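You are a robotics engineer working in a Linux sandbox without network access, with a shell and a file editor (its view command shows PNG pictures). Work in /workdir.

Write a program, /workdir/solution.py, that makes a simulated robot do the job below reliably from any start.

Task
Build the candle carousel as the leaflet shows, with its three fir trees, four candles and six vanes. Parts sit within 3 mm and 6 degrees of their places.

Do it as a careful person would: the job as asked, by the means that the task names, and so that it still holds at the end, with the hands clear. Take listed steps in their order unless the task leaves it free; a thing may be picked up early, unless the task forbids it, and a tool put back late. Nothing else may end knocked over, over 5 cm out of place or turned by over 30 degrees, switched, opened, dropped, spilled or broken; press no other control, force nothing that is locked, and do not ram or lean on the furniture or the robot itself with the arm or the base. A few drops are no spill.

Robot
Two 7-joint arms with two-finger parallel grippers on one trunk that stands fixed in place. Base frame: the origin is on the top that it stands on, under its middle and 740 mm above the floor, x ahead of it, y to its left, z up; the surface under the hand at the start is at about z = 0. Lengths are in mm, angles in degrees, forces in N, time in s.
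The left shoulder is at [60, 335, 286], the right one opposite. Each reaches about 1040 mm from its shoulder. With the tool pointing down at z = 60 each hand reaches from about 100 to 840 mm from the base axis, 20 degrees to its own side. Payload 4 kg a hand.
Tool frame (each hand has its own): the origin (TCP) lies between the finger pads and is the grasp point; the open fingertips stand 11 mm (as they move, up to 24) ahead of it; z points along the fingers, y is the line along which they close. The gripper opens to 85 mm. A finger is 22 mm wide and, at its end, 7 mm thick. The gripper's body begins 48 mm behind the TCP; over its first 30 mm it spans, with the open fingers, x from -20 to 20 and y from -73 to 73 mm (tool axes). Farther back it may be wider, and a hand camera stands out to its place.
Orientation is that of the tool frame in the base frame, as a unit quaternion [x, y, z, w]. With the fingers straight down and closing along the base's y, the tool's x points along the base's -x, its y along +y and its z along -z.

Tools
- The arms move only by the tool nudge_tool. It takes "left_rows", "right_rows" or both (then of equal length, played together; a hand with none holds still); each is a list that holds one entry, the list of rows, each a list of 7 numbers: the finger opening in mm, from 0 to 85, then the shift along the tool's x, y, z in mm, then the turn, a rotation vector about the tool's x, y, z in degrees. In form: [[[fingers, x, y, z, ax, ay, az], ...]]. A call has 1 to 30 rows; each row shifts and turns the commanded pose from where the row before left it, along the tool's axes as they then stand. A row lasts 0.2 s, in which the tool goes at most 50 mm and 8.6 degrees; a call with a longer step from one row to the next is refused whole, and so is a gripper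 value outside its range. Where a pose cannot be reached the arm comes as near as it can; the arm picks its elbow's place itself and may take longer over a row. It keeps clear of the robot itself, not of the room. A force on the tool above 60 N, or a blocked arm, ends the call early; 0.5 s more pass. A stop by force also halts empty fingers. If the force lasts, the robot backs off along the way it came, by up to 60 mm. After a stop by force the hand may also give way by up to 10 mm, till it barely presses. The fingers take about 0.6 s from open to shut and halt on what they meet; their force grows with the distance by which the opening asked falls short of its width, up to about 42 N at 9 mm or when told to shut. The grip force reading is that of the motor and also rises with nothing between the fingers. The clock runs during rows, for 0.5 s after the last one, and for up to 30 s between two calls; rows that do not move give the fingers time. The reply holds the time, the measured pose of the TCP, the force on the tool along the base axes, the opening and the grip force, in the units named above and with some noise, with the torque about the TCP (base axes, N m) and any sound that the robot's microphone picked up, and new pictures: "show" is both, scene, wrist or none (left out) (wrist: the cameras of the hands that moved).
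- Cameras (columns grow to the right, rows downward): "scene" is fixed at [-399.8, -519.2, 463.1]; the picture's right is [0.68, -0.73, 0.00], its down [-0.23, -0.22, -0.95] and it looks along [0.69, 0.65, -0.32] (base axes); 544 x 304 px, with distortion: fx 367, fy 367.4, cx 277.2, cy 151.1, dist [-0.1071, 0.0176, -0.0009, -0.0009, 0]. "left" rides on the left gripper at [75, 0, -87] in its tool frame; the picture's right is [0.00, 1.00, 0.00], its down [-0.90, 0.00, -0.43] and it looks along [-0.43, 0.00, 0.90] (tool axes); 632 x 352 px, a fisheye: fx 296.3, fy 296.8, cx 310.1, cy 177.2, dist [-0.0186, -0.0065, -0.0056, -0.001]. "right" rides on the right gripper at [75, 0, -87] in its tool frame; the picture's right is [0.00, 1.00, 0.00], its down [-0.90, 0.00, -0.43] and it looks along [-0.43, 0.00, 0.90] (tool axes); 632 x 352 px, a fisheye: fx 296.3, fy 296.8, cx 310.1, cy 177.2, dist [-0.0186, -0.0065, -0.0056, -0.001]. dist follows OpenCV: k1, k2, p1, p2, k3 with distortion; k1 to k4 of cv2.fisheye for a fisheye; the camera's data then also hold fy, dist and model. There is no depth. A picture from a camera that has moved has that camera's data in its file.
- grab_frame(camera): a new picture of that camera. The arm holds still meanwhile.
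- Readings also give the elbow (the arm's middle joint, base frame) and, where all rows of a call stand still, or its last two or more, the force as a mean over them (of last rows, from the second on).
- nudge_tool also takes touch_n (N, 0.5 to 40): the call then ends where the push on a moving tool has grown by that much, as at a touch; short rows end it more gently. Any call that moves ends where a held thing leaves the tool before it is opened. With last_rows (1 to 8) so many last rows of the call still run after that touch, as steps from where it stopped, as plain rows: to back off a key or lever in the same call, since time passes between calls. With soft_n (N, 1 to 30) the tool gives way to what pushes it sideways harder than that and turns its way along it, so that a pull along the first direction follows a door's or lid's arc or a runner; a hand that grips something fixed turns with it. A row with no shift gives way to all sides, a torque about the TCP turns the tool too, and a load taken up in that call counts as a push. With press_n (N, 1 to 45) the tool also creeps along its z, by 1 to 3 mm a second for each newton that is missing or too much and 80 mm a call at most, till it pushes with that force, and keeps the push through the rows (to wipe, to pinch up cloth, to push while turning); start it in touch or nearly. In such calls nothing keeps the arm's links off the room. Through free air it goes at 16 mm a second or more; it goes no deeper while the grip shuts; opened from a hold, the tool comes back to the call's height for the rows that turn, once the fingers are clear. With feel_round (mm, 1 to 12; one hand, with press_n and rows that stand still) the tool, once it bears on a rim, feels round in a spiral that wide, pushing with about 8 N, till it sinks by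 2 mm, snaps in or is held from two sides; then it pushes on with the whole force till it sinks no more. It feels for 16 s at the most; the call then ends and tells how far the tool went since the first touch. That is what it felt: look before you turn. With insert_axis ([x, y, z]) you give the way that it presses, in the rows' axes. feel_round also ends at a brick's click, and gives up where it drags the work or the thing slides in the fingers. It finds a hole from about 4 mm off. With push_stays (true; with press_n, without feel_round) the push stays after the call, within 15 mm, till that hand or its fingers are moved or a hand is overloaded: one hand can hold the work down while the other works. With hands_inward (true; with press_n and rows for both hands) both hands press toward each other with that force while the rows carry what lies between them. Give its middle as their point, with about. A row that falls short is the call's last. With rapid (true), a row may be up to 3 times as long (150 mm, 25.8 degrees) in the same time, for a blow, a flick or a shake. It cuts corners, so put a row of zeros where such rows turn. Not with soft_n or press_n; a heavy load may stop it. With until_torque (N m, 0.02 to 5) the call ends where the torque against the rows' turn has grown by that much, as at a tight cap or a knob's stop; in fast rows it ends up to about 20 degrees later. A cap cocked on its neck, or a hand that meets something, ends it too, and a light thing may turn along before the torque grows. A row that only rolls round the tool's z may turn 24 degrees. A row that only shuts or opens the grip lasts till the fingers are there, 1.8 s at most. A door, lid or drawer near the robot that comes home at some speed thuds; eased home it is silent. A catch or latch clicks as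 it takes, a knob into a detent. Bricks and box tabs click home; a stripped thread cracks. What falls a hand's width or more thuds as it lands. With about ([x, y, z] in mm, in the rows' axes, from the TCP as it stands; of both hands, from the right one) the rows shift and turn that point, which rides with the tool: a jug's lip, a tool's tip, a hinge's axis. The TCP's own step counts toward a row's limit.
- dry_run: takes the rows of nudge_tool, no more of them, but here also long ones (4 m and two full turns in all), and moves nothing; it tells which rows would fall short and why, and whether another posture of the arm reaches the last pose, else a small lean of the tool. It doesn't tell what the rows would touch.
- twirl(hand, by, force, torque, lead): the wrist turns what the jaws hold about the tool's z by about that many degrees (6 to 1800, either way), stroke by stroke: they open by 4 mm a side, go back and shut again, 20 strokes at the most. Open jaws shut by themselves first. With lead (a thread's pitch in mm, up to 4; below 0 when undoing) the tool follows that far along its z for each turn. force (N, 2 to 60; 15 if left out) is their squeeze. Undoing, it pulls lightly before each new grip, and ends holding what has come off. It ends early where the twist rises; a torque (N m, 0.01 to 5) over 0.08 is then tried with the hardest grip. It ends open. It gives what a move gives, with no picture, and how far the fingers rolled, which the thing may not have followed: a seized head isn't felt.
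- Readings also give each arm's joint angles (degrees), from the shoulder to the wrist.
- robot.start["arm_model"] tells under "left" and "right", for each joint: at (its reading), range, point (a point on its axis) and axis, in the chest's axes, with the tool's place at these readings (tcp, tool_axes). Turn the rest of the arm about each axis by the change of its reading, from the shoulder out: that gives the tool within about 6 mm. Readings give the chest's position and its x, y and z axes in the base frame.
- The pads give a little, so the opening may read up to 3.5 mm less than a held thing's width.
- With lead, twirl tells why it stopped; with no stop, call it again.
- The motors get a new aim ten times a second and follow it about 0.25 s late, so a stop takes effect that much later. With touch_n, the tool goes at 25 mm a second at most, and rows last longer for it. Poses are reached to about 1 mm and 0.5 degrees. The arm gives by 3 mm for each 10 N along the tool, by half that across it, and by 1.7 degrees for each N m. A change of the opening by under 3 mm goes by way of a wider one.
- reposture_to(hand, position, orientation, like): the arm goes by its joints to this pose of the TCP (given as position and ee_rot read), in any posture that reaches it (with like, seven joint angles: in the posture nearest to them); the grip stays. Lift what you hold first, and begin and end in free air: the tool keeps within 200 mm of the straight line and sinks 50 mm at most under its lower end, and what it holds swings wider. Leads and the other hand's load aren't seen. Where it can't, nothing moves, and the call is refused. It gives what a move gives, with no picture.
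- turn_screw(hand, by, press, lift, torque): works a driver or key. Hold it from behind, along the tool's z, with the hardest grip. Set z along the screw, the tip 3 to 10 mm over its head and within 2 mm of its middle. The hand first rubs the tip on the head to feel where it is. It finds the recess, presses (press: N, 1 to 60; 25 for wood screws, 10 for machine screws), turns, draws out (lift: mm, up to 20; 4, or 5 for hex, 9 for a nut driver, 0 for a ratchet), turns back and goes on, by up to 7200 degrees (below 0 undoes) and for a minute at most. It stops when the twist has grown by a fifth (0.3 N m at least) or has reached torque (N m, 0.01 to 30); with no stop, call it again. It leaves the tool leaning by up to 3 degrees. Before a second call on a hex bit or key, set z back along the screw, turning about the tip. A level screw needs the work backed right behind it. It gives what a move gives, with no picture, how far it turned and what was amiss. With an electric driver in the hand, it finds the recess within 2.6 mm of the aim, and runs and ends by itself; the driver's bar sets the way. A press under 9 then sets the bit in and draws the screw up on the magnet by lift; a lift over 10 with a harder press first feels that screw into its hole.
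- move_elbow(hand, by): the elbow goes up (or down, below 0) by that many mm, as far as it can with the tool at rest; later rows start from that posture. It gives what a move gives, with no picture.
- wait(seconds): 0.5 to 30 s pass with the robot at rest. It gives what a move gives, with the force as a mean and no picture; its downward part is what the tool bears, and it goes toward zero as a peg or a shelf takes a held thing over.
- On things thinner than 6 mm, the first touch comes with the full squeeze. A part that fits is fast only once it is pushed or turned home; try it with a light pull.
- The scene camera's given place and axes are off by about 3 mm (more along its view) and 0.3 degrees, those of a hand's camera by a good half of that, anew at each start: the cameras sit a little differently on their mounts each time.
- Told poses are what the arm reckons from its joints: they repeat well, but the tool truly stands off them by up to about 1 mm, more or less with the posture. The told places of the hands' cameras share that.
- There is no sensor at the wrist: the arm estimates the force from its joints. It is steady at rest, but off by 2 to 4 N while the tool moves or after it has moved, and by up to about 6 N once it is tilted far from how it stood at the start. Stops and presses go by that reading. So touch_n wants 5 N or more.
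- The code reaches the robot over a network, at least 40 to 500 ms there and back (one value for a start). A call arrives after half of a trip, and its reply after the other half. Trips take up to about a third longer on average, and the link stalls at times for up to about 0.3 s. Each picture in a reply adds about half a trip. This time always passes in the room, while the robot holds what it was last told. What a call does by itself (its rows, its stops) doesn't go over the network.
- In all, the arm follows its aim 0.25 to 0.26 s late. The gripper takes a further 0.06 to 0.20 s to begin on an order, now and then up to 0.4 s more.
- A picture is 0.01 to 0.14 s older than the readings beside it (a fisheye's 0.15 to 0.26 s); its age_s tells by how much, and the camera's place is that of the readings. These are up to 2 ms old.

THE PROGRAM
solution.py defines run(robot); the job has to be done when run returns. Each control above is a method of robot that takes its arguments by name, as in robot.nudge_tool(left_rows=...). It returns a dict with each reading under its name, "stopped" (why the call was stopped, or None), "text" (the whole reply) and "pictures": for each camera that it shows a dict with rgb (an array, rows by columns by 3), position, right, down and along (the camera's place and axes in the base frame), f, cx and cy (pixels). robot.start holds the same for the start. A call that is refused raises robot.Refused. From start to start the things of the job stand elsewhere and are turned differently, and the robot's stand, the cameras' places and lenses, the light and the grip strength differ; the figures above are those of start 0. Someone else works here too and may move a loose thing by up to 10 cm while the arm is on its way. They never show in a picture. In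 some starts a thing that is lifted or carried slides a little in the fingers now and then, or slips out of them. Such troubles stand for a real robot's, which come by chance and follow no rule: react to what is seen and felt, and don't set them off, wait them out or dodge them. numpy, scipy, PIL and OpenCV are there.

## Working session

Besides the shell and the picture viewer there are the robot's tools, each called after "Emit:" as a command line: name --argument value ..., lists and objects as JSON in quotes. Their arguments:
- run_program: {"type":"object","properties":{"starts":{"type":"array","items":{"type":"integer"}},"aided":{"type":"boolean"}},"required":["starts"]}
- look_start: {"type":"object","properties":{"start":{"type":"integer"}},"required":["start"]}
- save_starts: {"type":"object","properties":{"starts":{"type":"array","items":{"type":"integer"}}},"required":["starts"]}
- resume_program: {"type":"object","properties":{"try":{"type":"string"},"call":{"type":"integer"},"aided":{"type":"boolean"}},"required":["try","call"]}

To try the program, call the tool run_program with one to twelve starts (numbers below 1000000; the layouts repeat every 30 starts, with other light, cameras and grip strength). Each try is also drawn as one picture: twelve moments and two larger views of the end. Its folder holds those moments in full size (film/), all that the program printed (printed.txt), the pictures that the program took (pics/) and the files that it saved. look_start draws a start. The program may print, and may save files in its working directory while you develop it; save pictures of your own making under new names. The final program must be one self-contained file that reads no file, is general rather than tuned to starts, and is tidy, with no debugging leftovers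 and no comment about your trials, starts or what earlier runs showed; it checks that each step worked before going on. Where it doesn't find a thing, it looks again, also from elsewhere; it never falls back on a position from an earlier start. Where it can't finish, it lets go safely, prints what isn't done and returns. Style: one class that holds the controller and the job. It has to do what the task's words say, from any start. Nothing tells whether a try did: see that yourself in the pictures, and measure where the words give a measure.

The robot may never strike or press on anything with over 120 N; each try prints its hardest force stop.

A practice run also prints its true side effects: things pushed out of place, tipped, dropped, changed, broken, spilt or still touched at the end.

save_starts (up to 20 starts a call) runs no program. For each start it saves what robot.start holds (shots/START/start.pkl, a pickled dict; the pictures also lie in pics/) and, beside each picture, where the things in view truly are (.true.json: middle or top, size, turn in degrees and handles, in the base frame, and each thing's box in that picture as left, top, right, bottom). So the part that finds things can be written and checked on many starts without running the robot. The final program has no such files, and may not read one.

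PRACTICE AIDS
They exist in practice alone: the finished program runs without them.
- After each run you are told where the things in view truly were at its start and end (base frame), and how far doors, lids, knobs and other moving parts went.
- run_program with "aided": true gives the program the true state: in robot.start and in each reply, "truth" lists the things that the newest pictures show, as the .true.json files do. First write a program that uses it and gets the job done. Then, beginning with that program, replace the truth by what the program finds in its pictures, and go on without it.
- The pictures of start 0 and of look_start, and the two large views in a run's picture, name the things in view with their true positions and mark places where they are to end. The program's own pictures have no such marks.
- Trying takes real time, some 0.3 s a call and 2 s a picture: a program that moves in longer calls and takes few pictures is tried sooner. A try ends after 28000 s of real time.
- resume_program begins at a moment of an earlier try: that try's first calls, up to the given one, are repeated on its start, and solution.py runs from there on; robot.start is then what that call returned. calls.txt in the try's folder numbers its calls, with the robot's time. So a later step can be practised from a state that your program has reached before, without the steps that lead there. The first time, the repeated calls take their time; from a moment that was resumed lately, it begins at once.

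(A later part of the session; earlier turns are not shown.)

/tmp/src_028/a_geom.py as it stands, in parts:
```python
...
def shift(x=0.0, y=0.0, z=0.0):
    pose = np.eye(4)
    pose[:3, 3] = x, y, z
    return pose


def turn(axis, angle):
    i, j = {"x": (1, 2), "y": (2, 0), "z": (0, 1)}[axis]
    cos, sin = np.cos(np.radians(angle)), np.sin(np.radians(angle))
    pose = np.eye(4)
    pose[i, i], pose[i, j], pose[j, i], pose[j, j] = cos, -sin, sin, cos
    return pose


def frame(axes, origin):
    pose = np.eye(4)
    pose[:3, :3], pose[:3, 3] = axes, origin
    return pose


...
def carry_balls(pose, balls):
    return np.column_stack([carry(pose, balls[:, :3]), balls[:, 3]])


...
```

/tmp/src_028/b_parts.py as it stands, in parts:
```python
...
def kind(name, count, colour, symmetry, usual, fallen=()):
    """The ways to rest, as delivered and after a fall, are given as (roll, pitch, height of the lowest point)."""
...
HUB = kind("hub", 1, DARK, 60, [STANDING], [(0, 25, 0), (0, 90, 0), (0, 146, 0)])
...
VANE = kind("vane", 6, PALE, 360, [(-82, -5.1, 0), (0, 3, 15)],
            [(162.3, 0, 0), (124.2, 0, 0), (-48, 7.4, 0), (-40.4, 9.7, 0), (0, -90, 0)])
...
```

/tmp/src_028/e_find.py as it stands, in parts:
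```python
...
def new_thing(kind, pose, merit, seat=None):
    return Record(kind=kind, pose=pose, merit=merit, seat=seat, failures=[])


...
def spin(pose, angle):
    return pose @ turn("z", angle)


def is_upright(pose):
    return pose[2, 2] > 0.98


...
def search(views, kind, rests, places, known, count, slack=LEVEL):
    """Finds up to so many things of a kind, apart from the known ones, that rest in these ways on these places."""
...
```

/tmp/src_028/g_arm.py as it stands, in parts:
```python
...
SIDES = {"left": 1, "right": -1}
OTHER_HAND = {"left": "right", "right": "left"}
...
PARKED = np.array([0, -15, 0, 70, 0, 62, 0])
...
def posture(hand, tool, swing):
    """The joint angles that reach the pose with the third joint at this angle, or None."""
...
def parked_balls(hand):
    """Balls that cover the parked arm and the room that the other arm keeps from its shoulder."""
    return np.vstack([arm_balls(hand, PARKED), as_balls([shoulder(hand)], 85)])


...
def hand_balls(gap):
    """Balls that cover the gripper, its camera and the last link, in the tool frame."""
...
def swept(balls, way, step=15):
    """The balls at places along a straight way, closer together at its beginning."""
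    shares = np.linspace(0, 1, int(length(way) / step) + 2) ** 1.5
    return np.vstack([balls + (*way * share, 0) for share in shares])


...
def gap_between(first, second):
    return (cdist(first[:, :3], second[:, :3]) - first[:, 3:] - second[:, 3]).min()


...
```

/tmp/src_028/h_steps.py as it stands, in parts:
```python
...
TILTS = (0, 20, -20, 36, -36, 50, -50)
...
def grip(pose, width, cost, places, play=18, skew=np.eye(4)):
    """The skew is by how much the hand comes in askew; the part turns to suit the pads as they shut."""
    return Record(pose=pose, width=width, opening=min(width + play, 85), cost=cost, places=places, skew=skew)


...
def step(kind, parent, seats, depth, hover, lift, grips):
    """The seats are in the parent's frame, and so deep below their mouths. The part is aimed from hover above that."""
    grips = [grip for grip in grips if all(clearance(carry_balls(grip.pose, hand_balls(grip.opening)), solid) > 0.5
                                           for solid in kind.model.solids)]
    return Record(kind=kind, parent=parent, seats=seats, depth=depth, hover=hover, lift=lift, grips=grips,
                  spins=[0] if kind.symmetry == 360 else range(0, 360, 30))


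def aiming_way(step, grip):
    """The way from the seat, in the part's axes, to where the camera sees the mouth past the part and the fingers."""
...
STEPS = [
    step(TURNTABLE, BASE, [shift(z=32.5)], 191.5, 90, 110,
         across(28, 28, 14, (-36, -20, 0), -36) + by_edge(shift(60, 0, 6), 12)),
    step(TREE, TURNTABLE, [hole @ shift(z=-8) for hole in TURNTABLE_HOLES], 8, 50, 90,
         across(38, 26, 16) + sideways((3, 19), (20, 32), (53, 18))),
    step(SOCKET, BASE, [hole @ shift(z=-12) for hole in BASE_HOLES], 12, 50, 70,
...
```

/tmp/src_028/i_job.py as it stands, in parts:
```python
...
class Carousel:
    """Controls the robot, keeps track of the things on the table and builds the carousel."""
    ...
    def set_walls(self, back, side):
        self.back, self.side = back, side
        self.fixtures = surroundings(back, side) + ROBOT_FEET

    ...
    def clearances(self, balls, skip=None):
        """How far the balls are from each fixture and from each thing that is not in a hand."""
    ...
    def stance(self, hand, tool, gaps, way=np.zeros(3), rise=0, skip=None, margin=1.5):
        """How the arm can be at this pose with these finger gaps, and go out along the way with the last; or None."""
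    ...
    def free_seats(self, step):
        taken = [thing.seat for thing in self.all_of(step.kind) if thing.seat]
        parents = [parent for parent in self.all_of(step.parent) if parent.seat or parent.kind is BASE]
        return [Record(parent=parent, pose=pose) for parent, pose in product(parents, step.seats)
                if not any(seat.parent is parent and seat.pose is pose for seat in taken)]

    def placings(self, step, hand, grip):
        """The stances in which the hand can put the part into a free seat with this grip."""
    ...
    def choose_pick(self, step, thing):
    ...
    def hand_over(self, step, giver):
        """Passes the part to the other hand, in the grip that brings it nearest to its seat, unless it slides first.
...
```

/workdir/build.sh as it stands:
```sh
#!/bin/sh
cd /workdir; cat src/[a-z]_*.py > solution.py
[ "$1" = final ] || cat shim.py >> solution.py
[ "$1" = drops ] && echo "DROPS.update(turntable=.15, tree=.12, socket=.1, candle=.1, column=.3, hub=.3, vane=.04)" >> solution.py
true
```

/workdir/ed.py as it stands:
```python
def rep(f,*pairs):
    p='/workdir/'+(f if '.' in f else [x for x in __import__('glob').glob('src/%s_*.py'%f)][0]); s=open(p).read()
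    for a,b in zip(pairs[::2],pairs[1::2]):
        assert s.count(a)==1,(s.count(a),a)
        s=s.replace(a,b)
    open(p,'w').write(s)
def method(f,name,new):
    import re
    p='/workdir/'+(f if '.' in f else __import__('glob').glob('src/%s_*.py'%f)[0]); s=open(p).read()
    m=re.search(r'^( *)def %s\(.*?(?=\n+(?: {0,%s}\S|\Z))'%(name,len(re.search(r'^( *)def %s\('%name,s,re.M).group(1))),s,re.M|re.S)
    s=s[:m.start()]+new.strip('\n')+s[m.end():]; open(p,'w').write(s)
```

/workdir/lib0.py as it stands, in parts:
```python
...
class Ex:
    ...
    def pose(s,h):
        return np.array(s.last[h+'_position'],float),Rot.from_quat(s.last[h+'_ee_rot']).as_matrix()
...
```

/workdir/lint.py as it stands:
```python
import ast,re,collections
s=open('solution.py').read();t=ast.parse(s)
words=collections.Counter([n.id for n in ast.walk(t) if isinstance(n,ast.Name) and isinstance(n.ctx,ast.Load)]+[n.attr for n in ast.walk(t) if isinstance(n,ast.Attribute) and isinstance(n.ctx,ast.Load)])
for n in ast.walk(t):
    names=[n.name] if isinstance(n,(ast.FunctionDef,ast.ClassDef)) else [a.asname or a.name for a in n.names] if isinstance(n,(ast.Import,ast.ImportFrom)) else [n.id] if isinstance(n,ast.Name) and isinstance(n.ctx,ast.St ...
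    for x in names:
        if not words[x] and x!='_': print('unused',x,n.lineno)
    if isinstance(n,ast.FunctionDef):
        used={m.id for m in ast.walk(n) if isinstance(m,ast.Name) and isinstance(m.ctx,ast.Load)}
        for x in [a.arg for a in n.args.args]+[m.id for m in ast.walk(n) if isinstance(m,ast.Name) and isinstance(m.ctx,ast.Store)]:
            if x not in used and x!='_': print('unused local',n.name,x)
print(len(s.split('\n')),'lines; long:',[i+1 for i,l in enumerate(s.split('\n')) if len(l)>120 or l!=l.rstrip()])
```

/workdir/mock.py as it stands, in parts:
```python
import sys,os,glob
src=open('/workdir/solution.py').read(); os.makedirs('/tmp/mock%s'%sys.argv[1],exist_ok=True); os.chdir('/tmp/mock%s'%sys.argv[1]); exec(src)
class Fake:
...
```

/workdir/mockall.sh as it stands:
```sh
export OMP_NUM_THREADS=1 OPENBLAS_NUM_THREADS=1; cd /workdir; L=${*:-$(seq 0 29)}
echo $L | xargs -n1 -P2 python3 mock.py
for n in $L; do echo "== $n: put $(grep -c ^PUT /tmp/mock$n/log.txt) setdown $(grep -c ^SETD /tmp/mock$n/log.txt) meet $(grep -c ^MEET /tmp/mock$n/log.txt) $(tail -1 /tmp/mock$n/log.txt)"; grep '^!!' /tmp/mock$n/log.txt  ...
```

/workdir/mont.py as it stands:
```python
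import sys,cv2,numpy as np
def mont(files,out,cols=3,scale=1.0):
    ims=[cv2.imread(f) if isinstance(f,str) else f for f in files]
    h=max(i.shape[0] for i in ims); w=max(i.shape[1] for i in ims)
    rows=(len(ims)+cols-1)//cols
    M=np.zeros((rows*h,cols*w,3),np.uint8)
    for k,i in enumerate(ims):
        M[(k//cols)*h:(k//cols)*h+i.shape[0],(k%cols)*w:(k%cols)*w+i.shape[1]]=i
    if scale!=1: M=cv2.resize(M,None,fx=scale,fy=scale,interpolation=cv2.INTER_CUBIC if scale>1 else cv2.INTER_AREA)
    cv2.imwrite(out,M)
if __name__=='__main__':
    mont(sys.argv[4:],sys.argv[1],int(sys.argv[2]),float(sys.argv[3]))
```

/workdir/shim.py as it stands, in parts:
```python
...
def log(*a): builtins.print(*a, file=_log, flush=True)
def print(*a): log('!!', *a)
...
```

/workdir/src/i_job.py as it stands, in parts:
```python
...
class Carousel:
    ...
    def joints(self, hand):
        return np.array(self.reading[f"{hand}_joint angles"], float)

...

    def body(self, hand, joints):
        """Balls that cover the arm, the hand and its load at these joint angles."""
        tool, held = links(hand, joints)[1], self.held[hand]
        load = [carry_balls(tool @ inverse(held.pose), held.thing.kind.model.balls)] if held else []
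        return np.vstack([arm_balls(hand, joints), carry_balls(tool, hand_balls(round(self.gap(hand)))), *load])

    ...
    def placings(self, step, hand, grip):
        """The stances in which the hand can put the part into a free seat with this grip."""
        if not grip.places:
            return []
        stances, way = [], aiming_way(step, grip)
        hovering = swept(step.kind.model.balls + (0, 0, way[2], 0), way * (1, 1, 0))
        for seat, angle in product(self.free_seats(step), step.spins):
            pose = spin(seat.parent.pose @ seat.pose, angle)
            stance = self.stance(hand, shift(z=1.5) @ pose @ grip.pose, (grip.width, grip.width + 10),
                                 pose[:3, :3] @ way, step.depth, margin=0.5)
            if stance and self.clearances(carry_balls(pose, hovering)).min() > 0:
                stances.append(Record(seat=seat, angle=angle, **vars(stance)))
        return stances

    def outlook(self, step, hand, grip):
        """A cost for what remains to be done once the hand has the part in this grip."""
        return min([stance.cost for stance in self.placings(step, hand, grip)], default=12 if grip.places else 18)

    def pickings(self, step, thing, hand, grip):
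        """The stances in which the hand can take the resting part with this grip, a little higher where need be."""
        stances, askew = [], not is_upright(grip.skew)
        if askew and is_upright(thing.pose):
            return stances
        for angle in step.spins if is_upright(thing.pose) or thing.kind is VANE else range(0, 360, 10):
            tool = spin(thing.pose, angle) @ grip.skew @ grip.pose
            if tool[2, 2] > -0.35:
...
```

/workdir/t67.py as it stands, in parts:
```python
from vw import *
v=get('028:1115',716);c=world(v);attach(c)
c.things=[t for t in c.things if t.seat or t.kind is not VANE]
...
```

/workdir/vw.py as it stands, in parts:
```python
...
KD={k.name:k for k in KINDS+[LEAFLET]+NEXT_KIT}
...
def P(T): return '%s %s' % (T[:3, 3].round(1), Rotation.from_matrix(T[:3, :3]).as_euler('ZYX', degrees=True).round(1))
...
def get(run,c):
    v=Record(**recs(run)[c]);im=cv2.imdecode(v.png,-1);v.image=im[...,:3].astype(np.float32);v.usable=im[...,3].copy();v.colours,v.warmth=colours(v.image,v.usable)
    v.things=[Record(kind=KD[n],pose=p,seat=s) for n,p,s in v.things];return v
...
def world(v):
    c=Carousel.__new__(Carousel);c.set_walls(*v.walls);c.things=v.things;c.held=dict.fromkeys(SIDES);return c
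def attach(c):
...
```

```bash
cd /workdir && cat > t69.py <<'EOF'
from vw import *
import re
t=open('/tmp/mock16/log.txt').read()
A=lambda s:np.array(s.split(),float)
B,W=map(float,re.search(r'walls (\S+) (\S+)',t).groups())
F=[(m,frame(Rotation.from_euler('ZYX',A(e),degrees=True).as_matrix(),A(p))) for m,p,e in re.findall(r'\n found (\D+) \S+ \[(.*?)\] \[(.*?)\]',t)]
c=Carousel.__new__(Carousel);c.set_walls(B,W);c.held=dict.fromkeys(SIDES)
c.things=[new_thing(KD[m],p,1) for m,p in F if m in('base','leaflet')]
b=c.things[1]
hub=new_thing(HUB,shift(249.8,251.8,176)@turn('z',145.9),1,Record(parent=b,pose=None));c.things.append(hub)
st=STEPS[-1]
for s in st.seats[1:]: c.things.append(new_thing(VANE,hub.pose@s,1,Record(parent=hub,pose=s)))
print([P(s.parent.pose@s.pose) for s in c.free_seats(st)],c.back,c.side,P(c.things[0].pose))
for i,g in enumerate(st.grips):
    if not g.places or not is_upright(g.skew): continue
    for h in SIDES:
        seat=c.free_seats(st)[0];pose=seat.parent.pose@seat.pose;tool=shift(z=1.5)@pose@g.pose;way=pose[:3,:3]@aiming_way(st,g)
        pl=c.placings(st,h,g)
        q=[posture(h,T,s) for s in (0,30,-30) for T in (tool,shift(*way)@tool)]
        balls=swept(carry_balls(tool,hand_balls(22)),way)
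        cl=c.clearances(balls)
        print(i,h,P(g.pose),'gc %.1f'%g.cost,aiming_way(st,g),[round(s.cost,1) for s in pl],''.join('-' if x is None else 'x' for x in q),cl.min().round(1),cl.argmin(),None if q[0] is None else q[0].round(0))
EOF
python3 t69.py; grep -l "walls" runs/0[12]*_start{16,46,76,106,136,166,196,1066}/log.txt 2>/dev/null | while read f; do echo $f; grep "PUT vane\|PUT hub" $f; done
```

```text
['[226.1 267.8 182.5] [145.9   0.    0. ]'] 752.0 843.0 [548.3 246.2   0. ] [0.2 0.  0. ]
0 left [12. -0. 42.] [180.   0. 180.] gc 0.0 [ 0.   0.  45.5] [] xxxxxx 3.8 15 [ 20. -15.   0. 135.  -0.  60.  15.]
0 right [12. -0. 42.] [180.   0. 180.] gc 0.0 [ 0.   0.  45.5] [] xxxxxx 3.8 15 [  76.   48.    0.   48.   -0.   84. -110.]
1 left [12.4 -0.  43.2] [180. -20. 180.] gc 1.7 [ 8.   0.  45.5] [] -x---- -7.4 12 None
1 right [12.4 -0.  43.2] [180. -20. 180.] gc 1.7 [ 8.   0.  45.5] [] xxxxxx -7.4 12 [  84.   57.    0.   32.   18.  100. -117.]
2 left [11.6 -0.  43.2] [180.  20. 180.] gc 1.7 [ 0.   0.  45.5] [] xxxxxx 3.7 15 [ 25.   2.   0. 124.   3.  73.   7.]
2 right [11.6 -0.  43.2] [180.  20. 180.] gc 1.7 [ 0.   0.  45.5] [] xxxxxx 3.7 15 [ 66.  44.   0.  59. -20.  74. -95.]
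3 left [18.4 -0.  42.2] [180. -36. 180.] gc 3.0 [24.   0.  45.5] [] ------ -42.4 12 None
3 right [18.4 -0.  42.2] [180. -36. 180.] gc 3.0 [24.   0.  45.5] [] ------ -42.4 12 None
4 left [ 5.6 -0.  42.2] [180.  36. 180.] gc 3.0 [ 0.   0.  45.5] [] xxxxxx 3.7 15 [ 27.  17.   0. 116.   4.  83.   5.]
4 right [ 5.6 -0.  42.2] [180.  36. 180.] gc 3.0 [ 0.   0.  45.5] [] xxxxxx 3.7 15 [ 58.  44.   0.  66. -38.  72. -79.]
5 left [23.2 -0.  40. ] [180. -50. 180.] gc 4.2 [32.  16.  45.5] [] ------ -67.8 12 None
5 right [23.2 -0.  40. ] [180. -50. 180.] gc 4.2 [32.  16.  45.5] [] ------ -67.8 12 None
6 left [ 0.8 -0.  40. ] [180.  50. 180.] gc 4.2 [ 0.   0.  45.5] [] xxxxxx -6.5 18 [ 28.  28.   0. 110.   4.  92.   4.]
6 right [ 0.8 -0.  40. ] [180.  50. 180.] gc 4.2 [ 0.   0.  45.5] [] xxxxxx -6.5 18 [ 52.  48.   0.  70. -52.  75. -66.]
7 left [12.  0. 42.] [  0.   0. 180.] gc 2.0 [ 0.  24.  45.5] [] x---x- -13.4 12 [  20.  -15.    0.  135.    0.   60. -165.]
7 right [12.  0. 42.] [  0.   0. 180.] gc 2.0 [ 0.  24.  45.5] [] xxxxxx -13.4 12 [76. 48.  0. 48.  0. 84. 70.]
8 left [11.6  0.  43.2] [  0. -20. 180.] gc 3.7 [-24.   24.   45.5] [] ------ 3.7 15 None
8 right [11.6  0.  43.2] [  0. -20. 180.] gc 3.7 [-24.   24.   45.5] [] xxxxxx 3.7 15 [ 66.  44.   0.  59. -20.  74.  85.]
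9 left [12.4  0.  43.2] [  0.  20. 180.] gc 3.7 [ 0.  24.  45.5] [] -x---- -43.2 12 None
9 right [12.4  0.  43.2] [  0.  20. 180.] gc 3.7 [ 0.  24.  45.5] [] xxxxxx -43.2 12 [ 84.  57.   0.  32.  18. 100.  63.]
10 left [ 5.6  0.  42.2] [  0. -36. 180.] gc 5.0 [-40.   24.   45.5] [] --xx-- 3.7 15 None
10 right [ 5.6  0.  42.2] [  0. -36. 180.] gc 5.0 [-40.   24.   45.5] [] xxxxxx 3.7 15 [ 58.  44.   0.  66. -38.  72. 101.]
11 left [18.4  0.  42.2] [  0.  36. 180.] gc 5.0 [ 0.  32.  45.5] [] ------ -63.4 12 None
11 right [18.4  0.  42.2] [  0.  36. 180.] gc 5.0 [ 0.  32.  45.5] [] ------ -63.4 12 None
12 left [ 0.8  0.  40. ] [  0. -50. 180.] gc 6.2 [-48.   32.   45.5] [] --xxxx 3.7 15 None
12 right [ 0.8  0.  40. ] [  0. -50. 180.] gc 6.2 [-48.   32.   45.5] [] xxxxxx 3.7 15 [ 52.  48.   0.  70. -52.  75. 114.]
13 left [23.2  0.  40. ] [  0.  50. 180.] gc 6.2 [-40.    0.   45.5] [] ------ -86.8 12 None
13 right [23.2  0.  40. ] [  0.  50. 180.] gc 6.2 [-40.    0.   45.5] [] ------ -86.8 12 None
runs/014_start46/log.txt
PUT hub left [250.3 250.9 225.7] [ 33.9   0.4 179.8] cost 1.3
PUT vane left [228.1 219.4 225.6] [  56.6    0.3 -180. ] cost 2.1
PUT vane left [231.7 287.5 226. ] [-63.    0.  179.9] cost 2.3
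PUT vane left [268.5 216.3 226.5] [116.    0.1 180. ] cost 2.5
PUT vane left [272.2 283.8 224.9] [-125.9    0.3  179.9] cost 3.2
PUT vane left [210.6 255.9 226.6] [ -6.1   0.2 179.9] cost 3.4
PUT vane left [288.7 247.9 226.3] [173.3   0.1 180. ] cost 3.9
runs/023_start196/log.txt
PUT hub left [249.8 251.2 226.2] [-154.    -0.1  180. ] cost 1.1
PUT vane left [247.4 209.2 225.3] [ 86.3  -1.7 179.7] cost 1.9
PUT vane left [216.7 273.1 225.2] [ -33.2   -0.1 -180. ] cost 2.3
PUT vane left [286.2 270.  225.7] [-152.4   -0.5  179.8] cost 2.0
PUT vane left [251.6 291.4 226.8] [-92.4  -0.2 179.8] cost 2.9
PUT vane left [213.4 232.4 226. ] [ 27.8  -0.4 179.9] cost 3.0
PUT vane left [283.6 229.2 226.4] [ 147.    19.9 -180. ] cost 3.2
runs/028_start1066/log.txt
PUT hub left [250.  253.3 226.8] [-160.4   -0.5  180. ] cost 1.2
PUT vane left [246.7 210.8 224.9] [ 85.7   0.5 179.9] cost 2.1
PUT vane left [251.  290.9 225.2] [ -93.6    0.  -179.9] cost 2.2
PUT vane left [213.1 232.7 226. ] [ 26.6  -0.5 179.9] cost 2.6
PUT vane left [285.1 269.1 225. ] [-154.3   -0.2 -179.9] cost 2.8
PUT vane left [216.  273.4 225.3] [-34.1  -0.7 179.8] cost 3.2
PUT vane left [283.2 228.8 225.7] [145.2  -0.3 180. ] cost 3.9
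```

```bash
cd /workdir && cat >> t69.py <<'EOF'
for i in (0,2,4):
    g=st.grips[i];tool=shift(z=1.5)@pose@g.pose;w=aiming_way(st,g);way=pose[:3,:3]@w
    s=c.stance('left',tool,(12,22),way,15.5,margin=-100)
    hov=swept(st.kind.model.balls + (0, 0, w[2], 0), w * (1, 1, 0))
    print(c.clearances(s.balls).round(0),gap_between(s.balls,parked_balls('right')),c.clearances(carry_balls(pose,hov)).round(0))
print(VANE.model.balls)
EOF
python3 t69.py | tail -22; grep -n "def shape" -A22 src/a_geom.py; grep -n "def clearance" -A8 src/a_geom.py
```

```text
 [ 72.38  11.32  31.42   2.  ]
 [ 83.83 -13.59   9.96   2.  ]
 [ 81.54 -13.14  10.29   2.  ]
 [ 83.    -4.15  17.66   2.  ]
 [ 83.    -0.15  21.66   2.  ]
 [ 83.     3.85  25.66   2.  ]
 [ 83.    11.85  29.66   2.  ]
 [ 81.54  14.88  30.27   2.  ]
 [ 90.71 -14.96   8.99   2.  ]
 [ 90.71 -16.7   11.43   2.  ]
 [ 91.    -4.15  17.66   2.  ]
 [ 91.    -0.15  21.66   2.  ]
 [ 91.     3.85  25.66   2.  ]
 [ 99.    13.08  28.99   2.  ]
 [ 90.71  14.96  34.01   2.  ]
 [100.   -11.45  15.17   2.  ]
 [100.    -9.71  12.73   2.  ]
 [104.    -3.31  20.98   2.  ]
 [104.     0.06  19.7    2.  ]
 [102.     6.46  27.95   2.  ]
 [100.     9.71  30.27   2.  ]
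 [100.    11.45  27.83   2.  ]]
189:def shape(solids, holes=()):
190-    """A model: its edges for measuring, a cloud on its skin for keeping clear, a few inner points for finding."""
191-    edges = np.vstack([solid.edges for solid in solids] + list(holes))
192-    is_hole = np.arange(len(edges)) >= sum(len(solid.edges) for solid in solids)
193-    skin = []
194-    for solid in solids:
195-        points = grid(*zip(solid.corners.min(0) + 1, solid.corners.max(0)), step=4)
196-        depth = (solid.offsets - points @ solid.normals.T).min(1)
197-        skin.append(points[(depth >= 0) & (depth < 4)])
198-    skin = np.vstack(skin)
199-    cloud = np.vstack([thin_out(edges[:, :3], 2.5), skin])
200-    middle = skin.mean(0)
201-    return Record(solids=solids, edges=edges, is_hole=is_hole, cloud=cloud, middle=middle,
202-                  radius=length(cloud - middle).max(), balls=as_balls(thin_out(cloud, 10), 2),
203-                  inner=skin[(np.arange(30) * 0.618 % 1 * len(skin)).astype(int)])
204-
205-
130:def clearance(balls, solid):
131-    """The least distance between a solid and some balls, each given as x, y, z and radius."""
132-    return ((balls[:, :3] @ solid.planes.T - solid.limits).max(1) - balls[:, 3]).min()
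133-
134-
135-def prism(outline, low, high, pose=np.eye(4), spacing=2.5):
136-    """A convex outline, given anticlockwise, drawn out along z."""
137-    bottom = carry(pose, [(x, y, low) for x, y in outline])
138-    top = carry(pose, [(x, y, high) for x, y in outline])
```

```bash
cd /workdir && sed -i '$d' t69.py && python3 t69.py | tail -4
```

```text
13 right [23.2  0.  40. ] [  0.  50. 180.] gc 6.2 [-40.    0.   45.5] [] ------ -86.8 12 None
[202. 446. 393. 380. 351. 587. 649. 245. 221. 494. 475.  81.  31.  60.  28.   4.  10.  36.  52.  36.  10.] 473.76012908547204 [226. 516. 508. 413. 466. 653. 731. 272. 284. 554. 535.  19.  -0.  60.  19.  16.  22.  37.  45.  38.  22.]
[202. 390. 433. 401. 391. 559. 613. 246. 216. 479. 454.  86.  63.  60.  21.   4.  14.  33.  46.  33.  14.] 464.52644260527416 [226. 516. 508. 413. 466. 653. 731. 272. 284. 554. 535.  19.  -0.  60.  19.  16.  22.  37.  45.  38.  22.]
[202. 322. 474. 414. 432. 539. 524. 246. 195. 479. 446.  88.  69.  60.  11.   4.  10.  22.  21.  22.  10.] 456.08017867568185 [226. 516. 508. 413. 466. 653. 731. 272. 284. 554. 535.  19.  -0.  60.  19.  16.  22.  37.  45.  38.  22.]
```

```bash
cd /workdir && python3 - <<'EOF'
from ed import *
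rep('i','''        stances, way = [], aiming_way(step, grip)
        hovering = swept(step.kind.model.balls + (0, 0, way[2], 0), way * (1, 1, 0))
        for seat, angle in product(self.free_seats(step), step.spins):
            pose = spin(seat.parent.pose @ seat.pose, angle)
            stance = self.stance(hand, shift(z=1.5) @ pose @ grip.pose, (grip.width, grip.width + 10),
                                 pose[:3, :3] @ way, step.depth, margin=0.5)
            if stance and self.clearances(carry_balls(pose, hovering)).min() > 0:
                stances.append(Record(seat=seat, angle=angle, **vars(stance)))
        return stances

    def outlook(self, step, hand, grip):
        """A cost for what remains to be done once the hand has the part in this grip."""
        return min([stance.cost for stance in self.placings(step, hand, grip)], default=12 if grip.places else 18)
''','''        stances, way = [], aiming_way(step, grip)
        hovering = step.kind.model.balls + (0, 0, way[2], 0)
        for seat, angle in product(self.free_seats(step), step.spins):
            pose = spin(seat.parent.pose @ seat.pose, angle)
            stance = self.stance(hand, shift(z=1.5) @ pose @ grip.pose, (grip.width, grip.width + 10),
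                                 pose[:3, :3] @ way, step.depth, margin=0.5)
            if stance and self.can_shift(carry_balls(pose, hovering), stance.way * (1, 1, 0)):
                stances.append(Record(seat=seat, angle=angle, **vars(stance)))
        return stances

    def outlook(self, step, hand, grip):
        """A cost for what remains to be done once the hand has the part in this grip.

        A vane cannot be stood down on its way, so its bar had better be left to a hand that reaches a free seat.
        """
        stances = self.placings(step, hand, grip)
        if stances or step.kind is not VANE:
            return min([stance.cost for stance in stances], default=12 if grip.places else 18)
        placer = hand if grip.width == step.grips[0].width else OTHER_HAND[hand]
        return 18 if any(self.placings(step, placer, other) for other in step.grips[:2 * len(TILTS)]) else 26
''','''    def body(self, hand, joints):
''','''    def can_shift(self, balls, way):
        """Whether the balls can go this way without running into anything."""
        return (self.clearances(swept(balls, way)) > np.minimum(self.clearances(balls) - 1, 0)).all()

    def body(self, hand, joints):
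''')
EOF
python3 t69.py | head -12 | cut -c1-120; cat > t70.py <<'EOF'
from vw import *
import time
st=STEPS[-1]
for k in (716,):
    v=get('028:1115',k);c=world(v);attach(c)
    c.things=[t for t in c.things if t.seat or t.kind is not VANE]
    c.reading={h+'_joint angles':PARKED for h in SIDES}
    for p in [([474.1,-87.9,4.],[157.1,-5.1,-82.]),([335.6,10.3,6.],[111.9,-90.,166.6]),([336.2,11.7,4.2],[-133.8,-5.1,-82.]),([436.2,-411.7,4.2],[-133.8,-5.1,-82.])]:
        t=new_thing(VANE,frame(Rotation.from_euler('ZYX',p[1],degrees=True).as_matrix(),p[0]),1);c.things.append(t);t0=time.time()
        g,s=c.choose_pick(st,t);print(s.hand,[x is g for x in st.grips].index(True),g.width,s.cost,time.time()-t0)
        hand=s.hand
        for n in range(4):
            c.held=dict.fromkeys(SIDES);held=c.held[hand]=Record(thing=t,pose=g.pose,width=g.width,places=g.places)
            if c.placings(st,hand,held): print('  put',hand);break
            taker=OTHER_HAND[hand];got=[];m=Carousel.meeting
            def meeting(self,giver,grip,pose):
                r=m(self,giver,grip,pose)
                if r: got.append(grip);raise Setback
            c.meeting=partial(meeting,c);t0=time.time()
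            try: c.hand_over(st,hand)
            except Setback: pass
            g=got[0];hand=taker;print('  ->',hand,[x is g for x in st.grips].index(True),g.width,time.time()-t0)
        c.things.pop();c.held=dict.fromkeys(SIDES)
EOF
python3 t70.py; grep -h "^PICK vane" runs/02[2358]_*/log.txt | awk '{for(i=1;i<=NF;i++) if($i=="grip") print $(i-1), $(i+1)}' | sort | uniq -c | sort -k1nr | head -30 | tr '\n' ';'
```

```text
['[226.1 267.8 182.5] [145.9   0.    0. ]'] 752.0 843.0 [548.3 246.2   0. ] [0.2 0.  0. ]
0 left [12. -0. 42.] [180.   0. 180.] gc 0.0 [ 0.   0.  45.5] [np.float64(3.2)] xxxxxx 3.8 15 [ 20. -15.   0. 135.  -0. 
0 right [12. -0. 42.] [180.   0. 180.] gc 0.0 [ 0.   0.  45.5] [np.float64(6.7)] xxxxxx 3.8 15 [  76.   48.    0.   48. 
1 left [12.4 -0.  43.2] [180. -20. 180.] gc 1.7 [ 8.   0.  45.5] [] -x---- -7.4 12 None
1 right [12.4 -0.  43.2] [180. -20. 180.] gc 1.7 [ 8.   0.  45.5] [] xxxxxx -7.4 12 [  84.   57.    0.   32.   18.  100.
2 left [11.6 -0.  43.2] [180.  20. 180.] gc 1.7 [ 0.   0.  45.5] [np.float64(2.5)] xxxxxx 3.7 15 [ 25.   2.   0. 124.   
2 right [11.6 -0.  43.2] [180.  20. 180.] gc 1.7 [ 0.   0.  45.5] [np.float64(5.8)] xxxxxx 3.7 15 [ 66.  44.   0.  59. -
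3 left [18.4 -0.  42.2] [180. -36. 180.] gc 3.0 [24.   0.  45.5] [] ------ -42.4 12 None
3 right [18.4 -0.  42.2] [180. -36. 180.] gc 3.0 [24.   0.  45.5] [] ------ -42.4 12 None
4 left [ 5.6 -0.  42.2] [180.  36. 180.] gc 3.0 [ 0.   0.  45.5] [np.float64(3.5)] xxxxxx 3.7 15 [ 27.  17.   0. 116.   
4 right [ 5.6 -0.  42.2] [180.  36. 180.] gc 3.0 [ 0.   0.  45.5] [np.float64(6.7)] xxxxxx 3.7 15 [ 58.  44.   0.  66. -
5 left [23.2 -0.  40. ] [180. -50. 180.] gc 4.2 [32.  16.  45.5] [] ------ -67.8 12 None
left 70 12 3.520029576344056 1.149061918258667
  -> right 276 3 0.6341762542724609
  -> left 0 12 1.144686222076416
  put left
right 276 3 0.2296065777774203 1.5362622737884521
  -> left 0 12 1.1239585876464844
  put left
left 70 12 2.1253229911286455 1.1187794208526611
  -> right 276 3 0.6324107646942139
  -> left 0 12 1.1602613925933838
  put left
     77 left 70;     41 left 0;     36 left 76;     27 right 70;     15 left 71;     15 left 79;      6 left 100;      6 left 94;      5 left 101;      5 right 94;      4 left 85;      4 right 76;      3 left 262;      3 left 73;      3 left 81;      3 left 88;      3 right 100;      2 left 1;      2 left 21;      2 left 260;      2 left 266;      2 left 277;      2 left 4;      2 left 72;      2 left 74;      2 left 82;      2 right 88;      1 left 103;      1 left 106;      1 left 107;Traceback (most recent call last):
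  File "/workdir/t70.py", line 10, in <module>
    g,s=c.choose_pick(st,t);print(s.hand,[x is g for x in st.grips].index(True),g.width,s.cost,time.time()-t0)
    ^^^
TypeError: cannot unpack non-iterable NoneType object
```

```bash
cd /workdir && ./build.sh final && python3 lint.py; ./build.sh && cp solution.py /tmp/dev_solution.py && sed -i "s#open('/workdir/solution.py')#open('/tmp/dev_solution.py')#" mock.py && rm -rf /tmp/src_029 && cp -r src /tmp/src_029 && (nohup sh mockall.sh > /tmp/mock_029.txt 2>&1 &) ; cat t58.py
```

```text
unused run 1830
unused __init__ 1013
1832 lines; long: []
import os; os.environ['OMP_NUM_THREADS']=os.environ['OPENBLAS_NUM_THREADS']='1'
from vw import *
import time
runs=[r.split('/')[-1].replace('_start',':') for p in sys.argv[1:] for r in sorted(glob.glob('/workdir/runs/%s_start*'%p))]
for run in runs:
    recs.cache_clear();R=recs(run);cs=sorted(R);back,side=R[cs[-1]]['walls']
    V=[get(run,c) for c in cs if not R[c]['things']];old=get(run,next(c for c in cs if R[c]['things'])).things
    c=world(V[0]);c.set_walls(back,side);t=time.process_time()
    c.things=find_leaflet(V,back,side)+find_next_kit(V,back,side);msg=[]
    for kind in KINDS:
        F=search(V,kind,kind.usual,c.table_places(),c.things,kind.count+1);c.things+=F[:kind.count]
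        O=[x for x in old if x.kind is kind]
        if len(F)<kind.count: msg.append('MISS %s (old %d)'%(kind.name,len(O)))
        for f in F[:kind.count]:
            if min([apart(f.pose,o.pose) for o in O]+[99])>4: msg.append('NEW %s %s %.2f'%(kind.name,f.pose[:3,3].round(),f.merit))
        for f in F[kind.count:]: msg.append('extra %s %s %.2f'%(kind.name,(f.pose[:3,3]-(back,side,0)).round(),f.merit))
    if msg: print(run,'; '.join(msg),'%.0fs'%(time.process_time()-t),flush=True)
```

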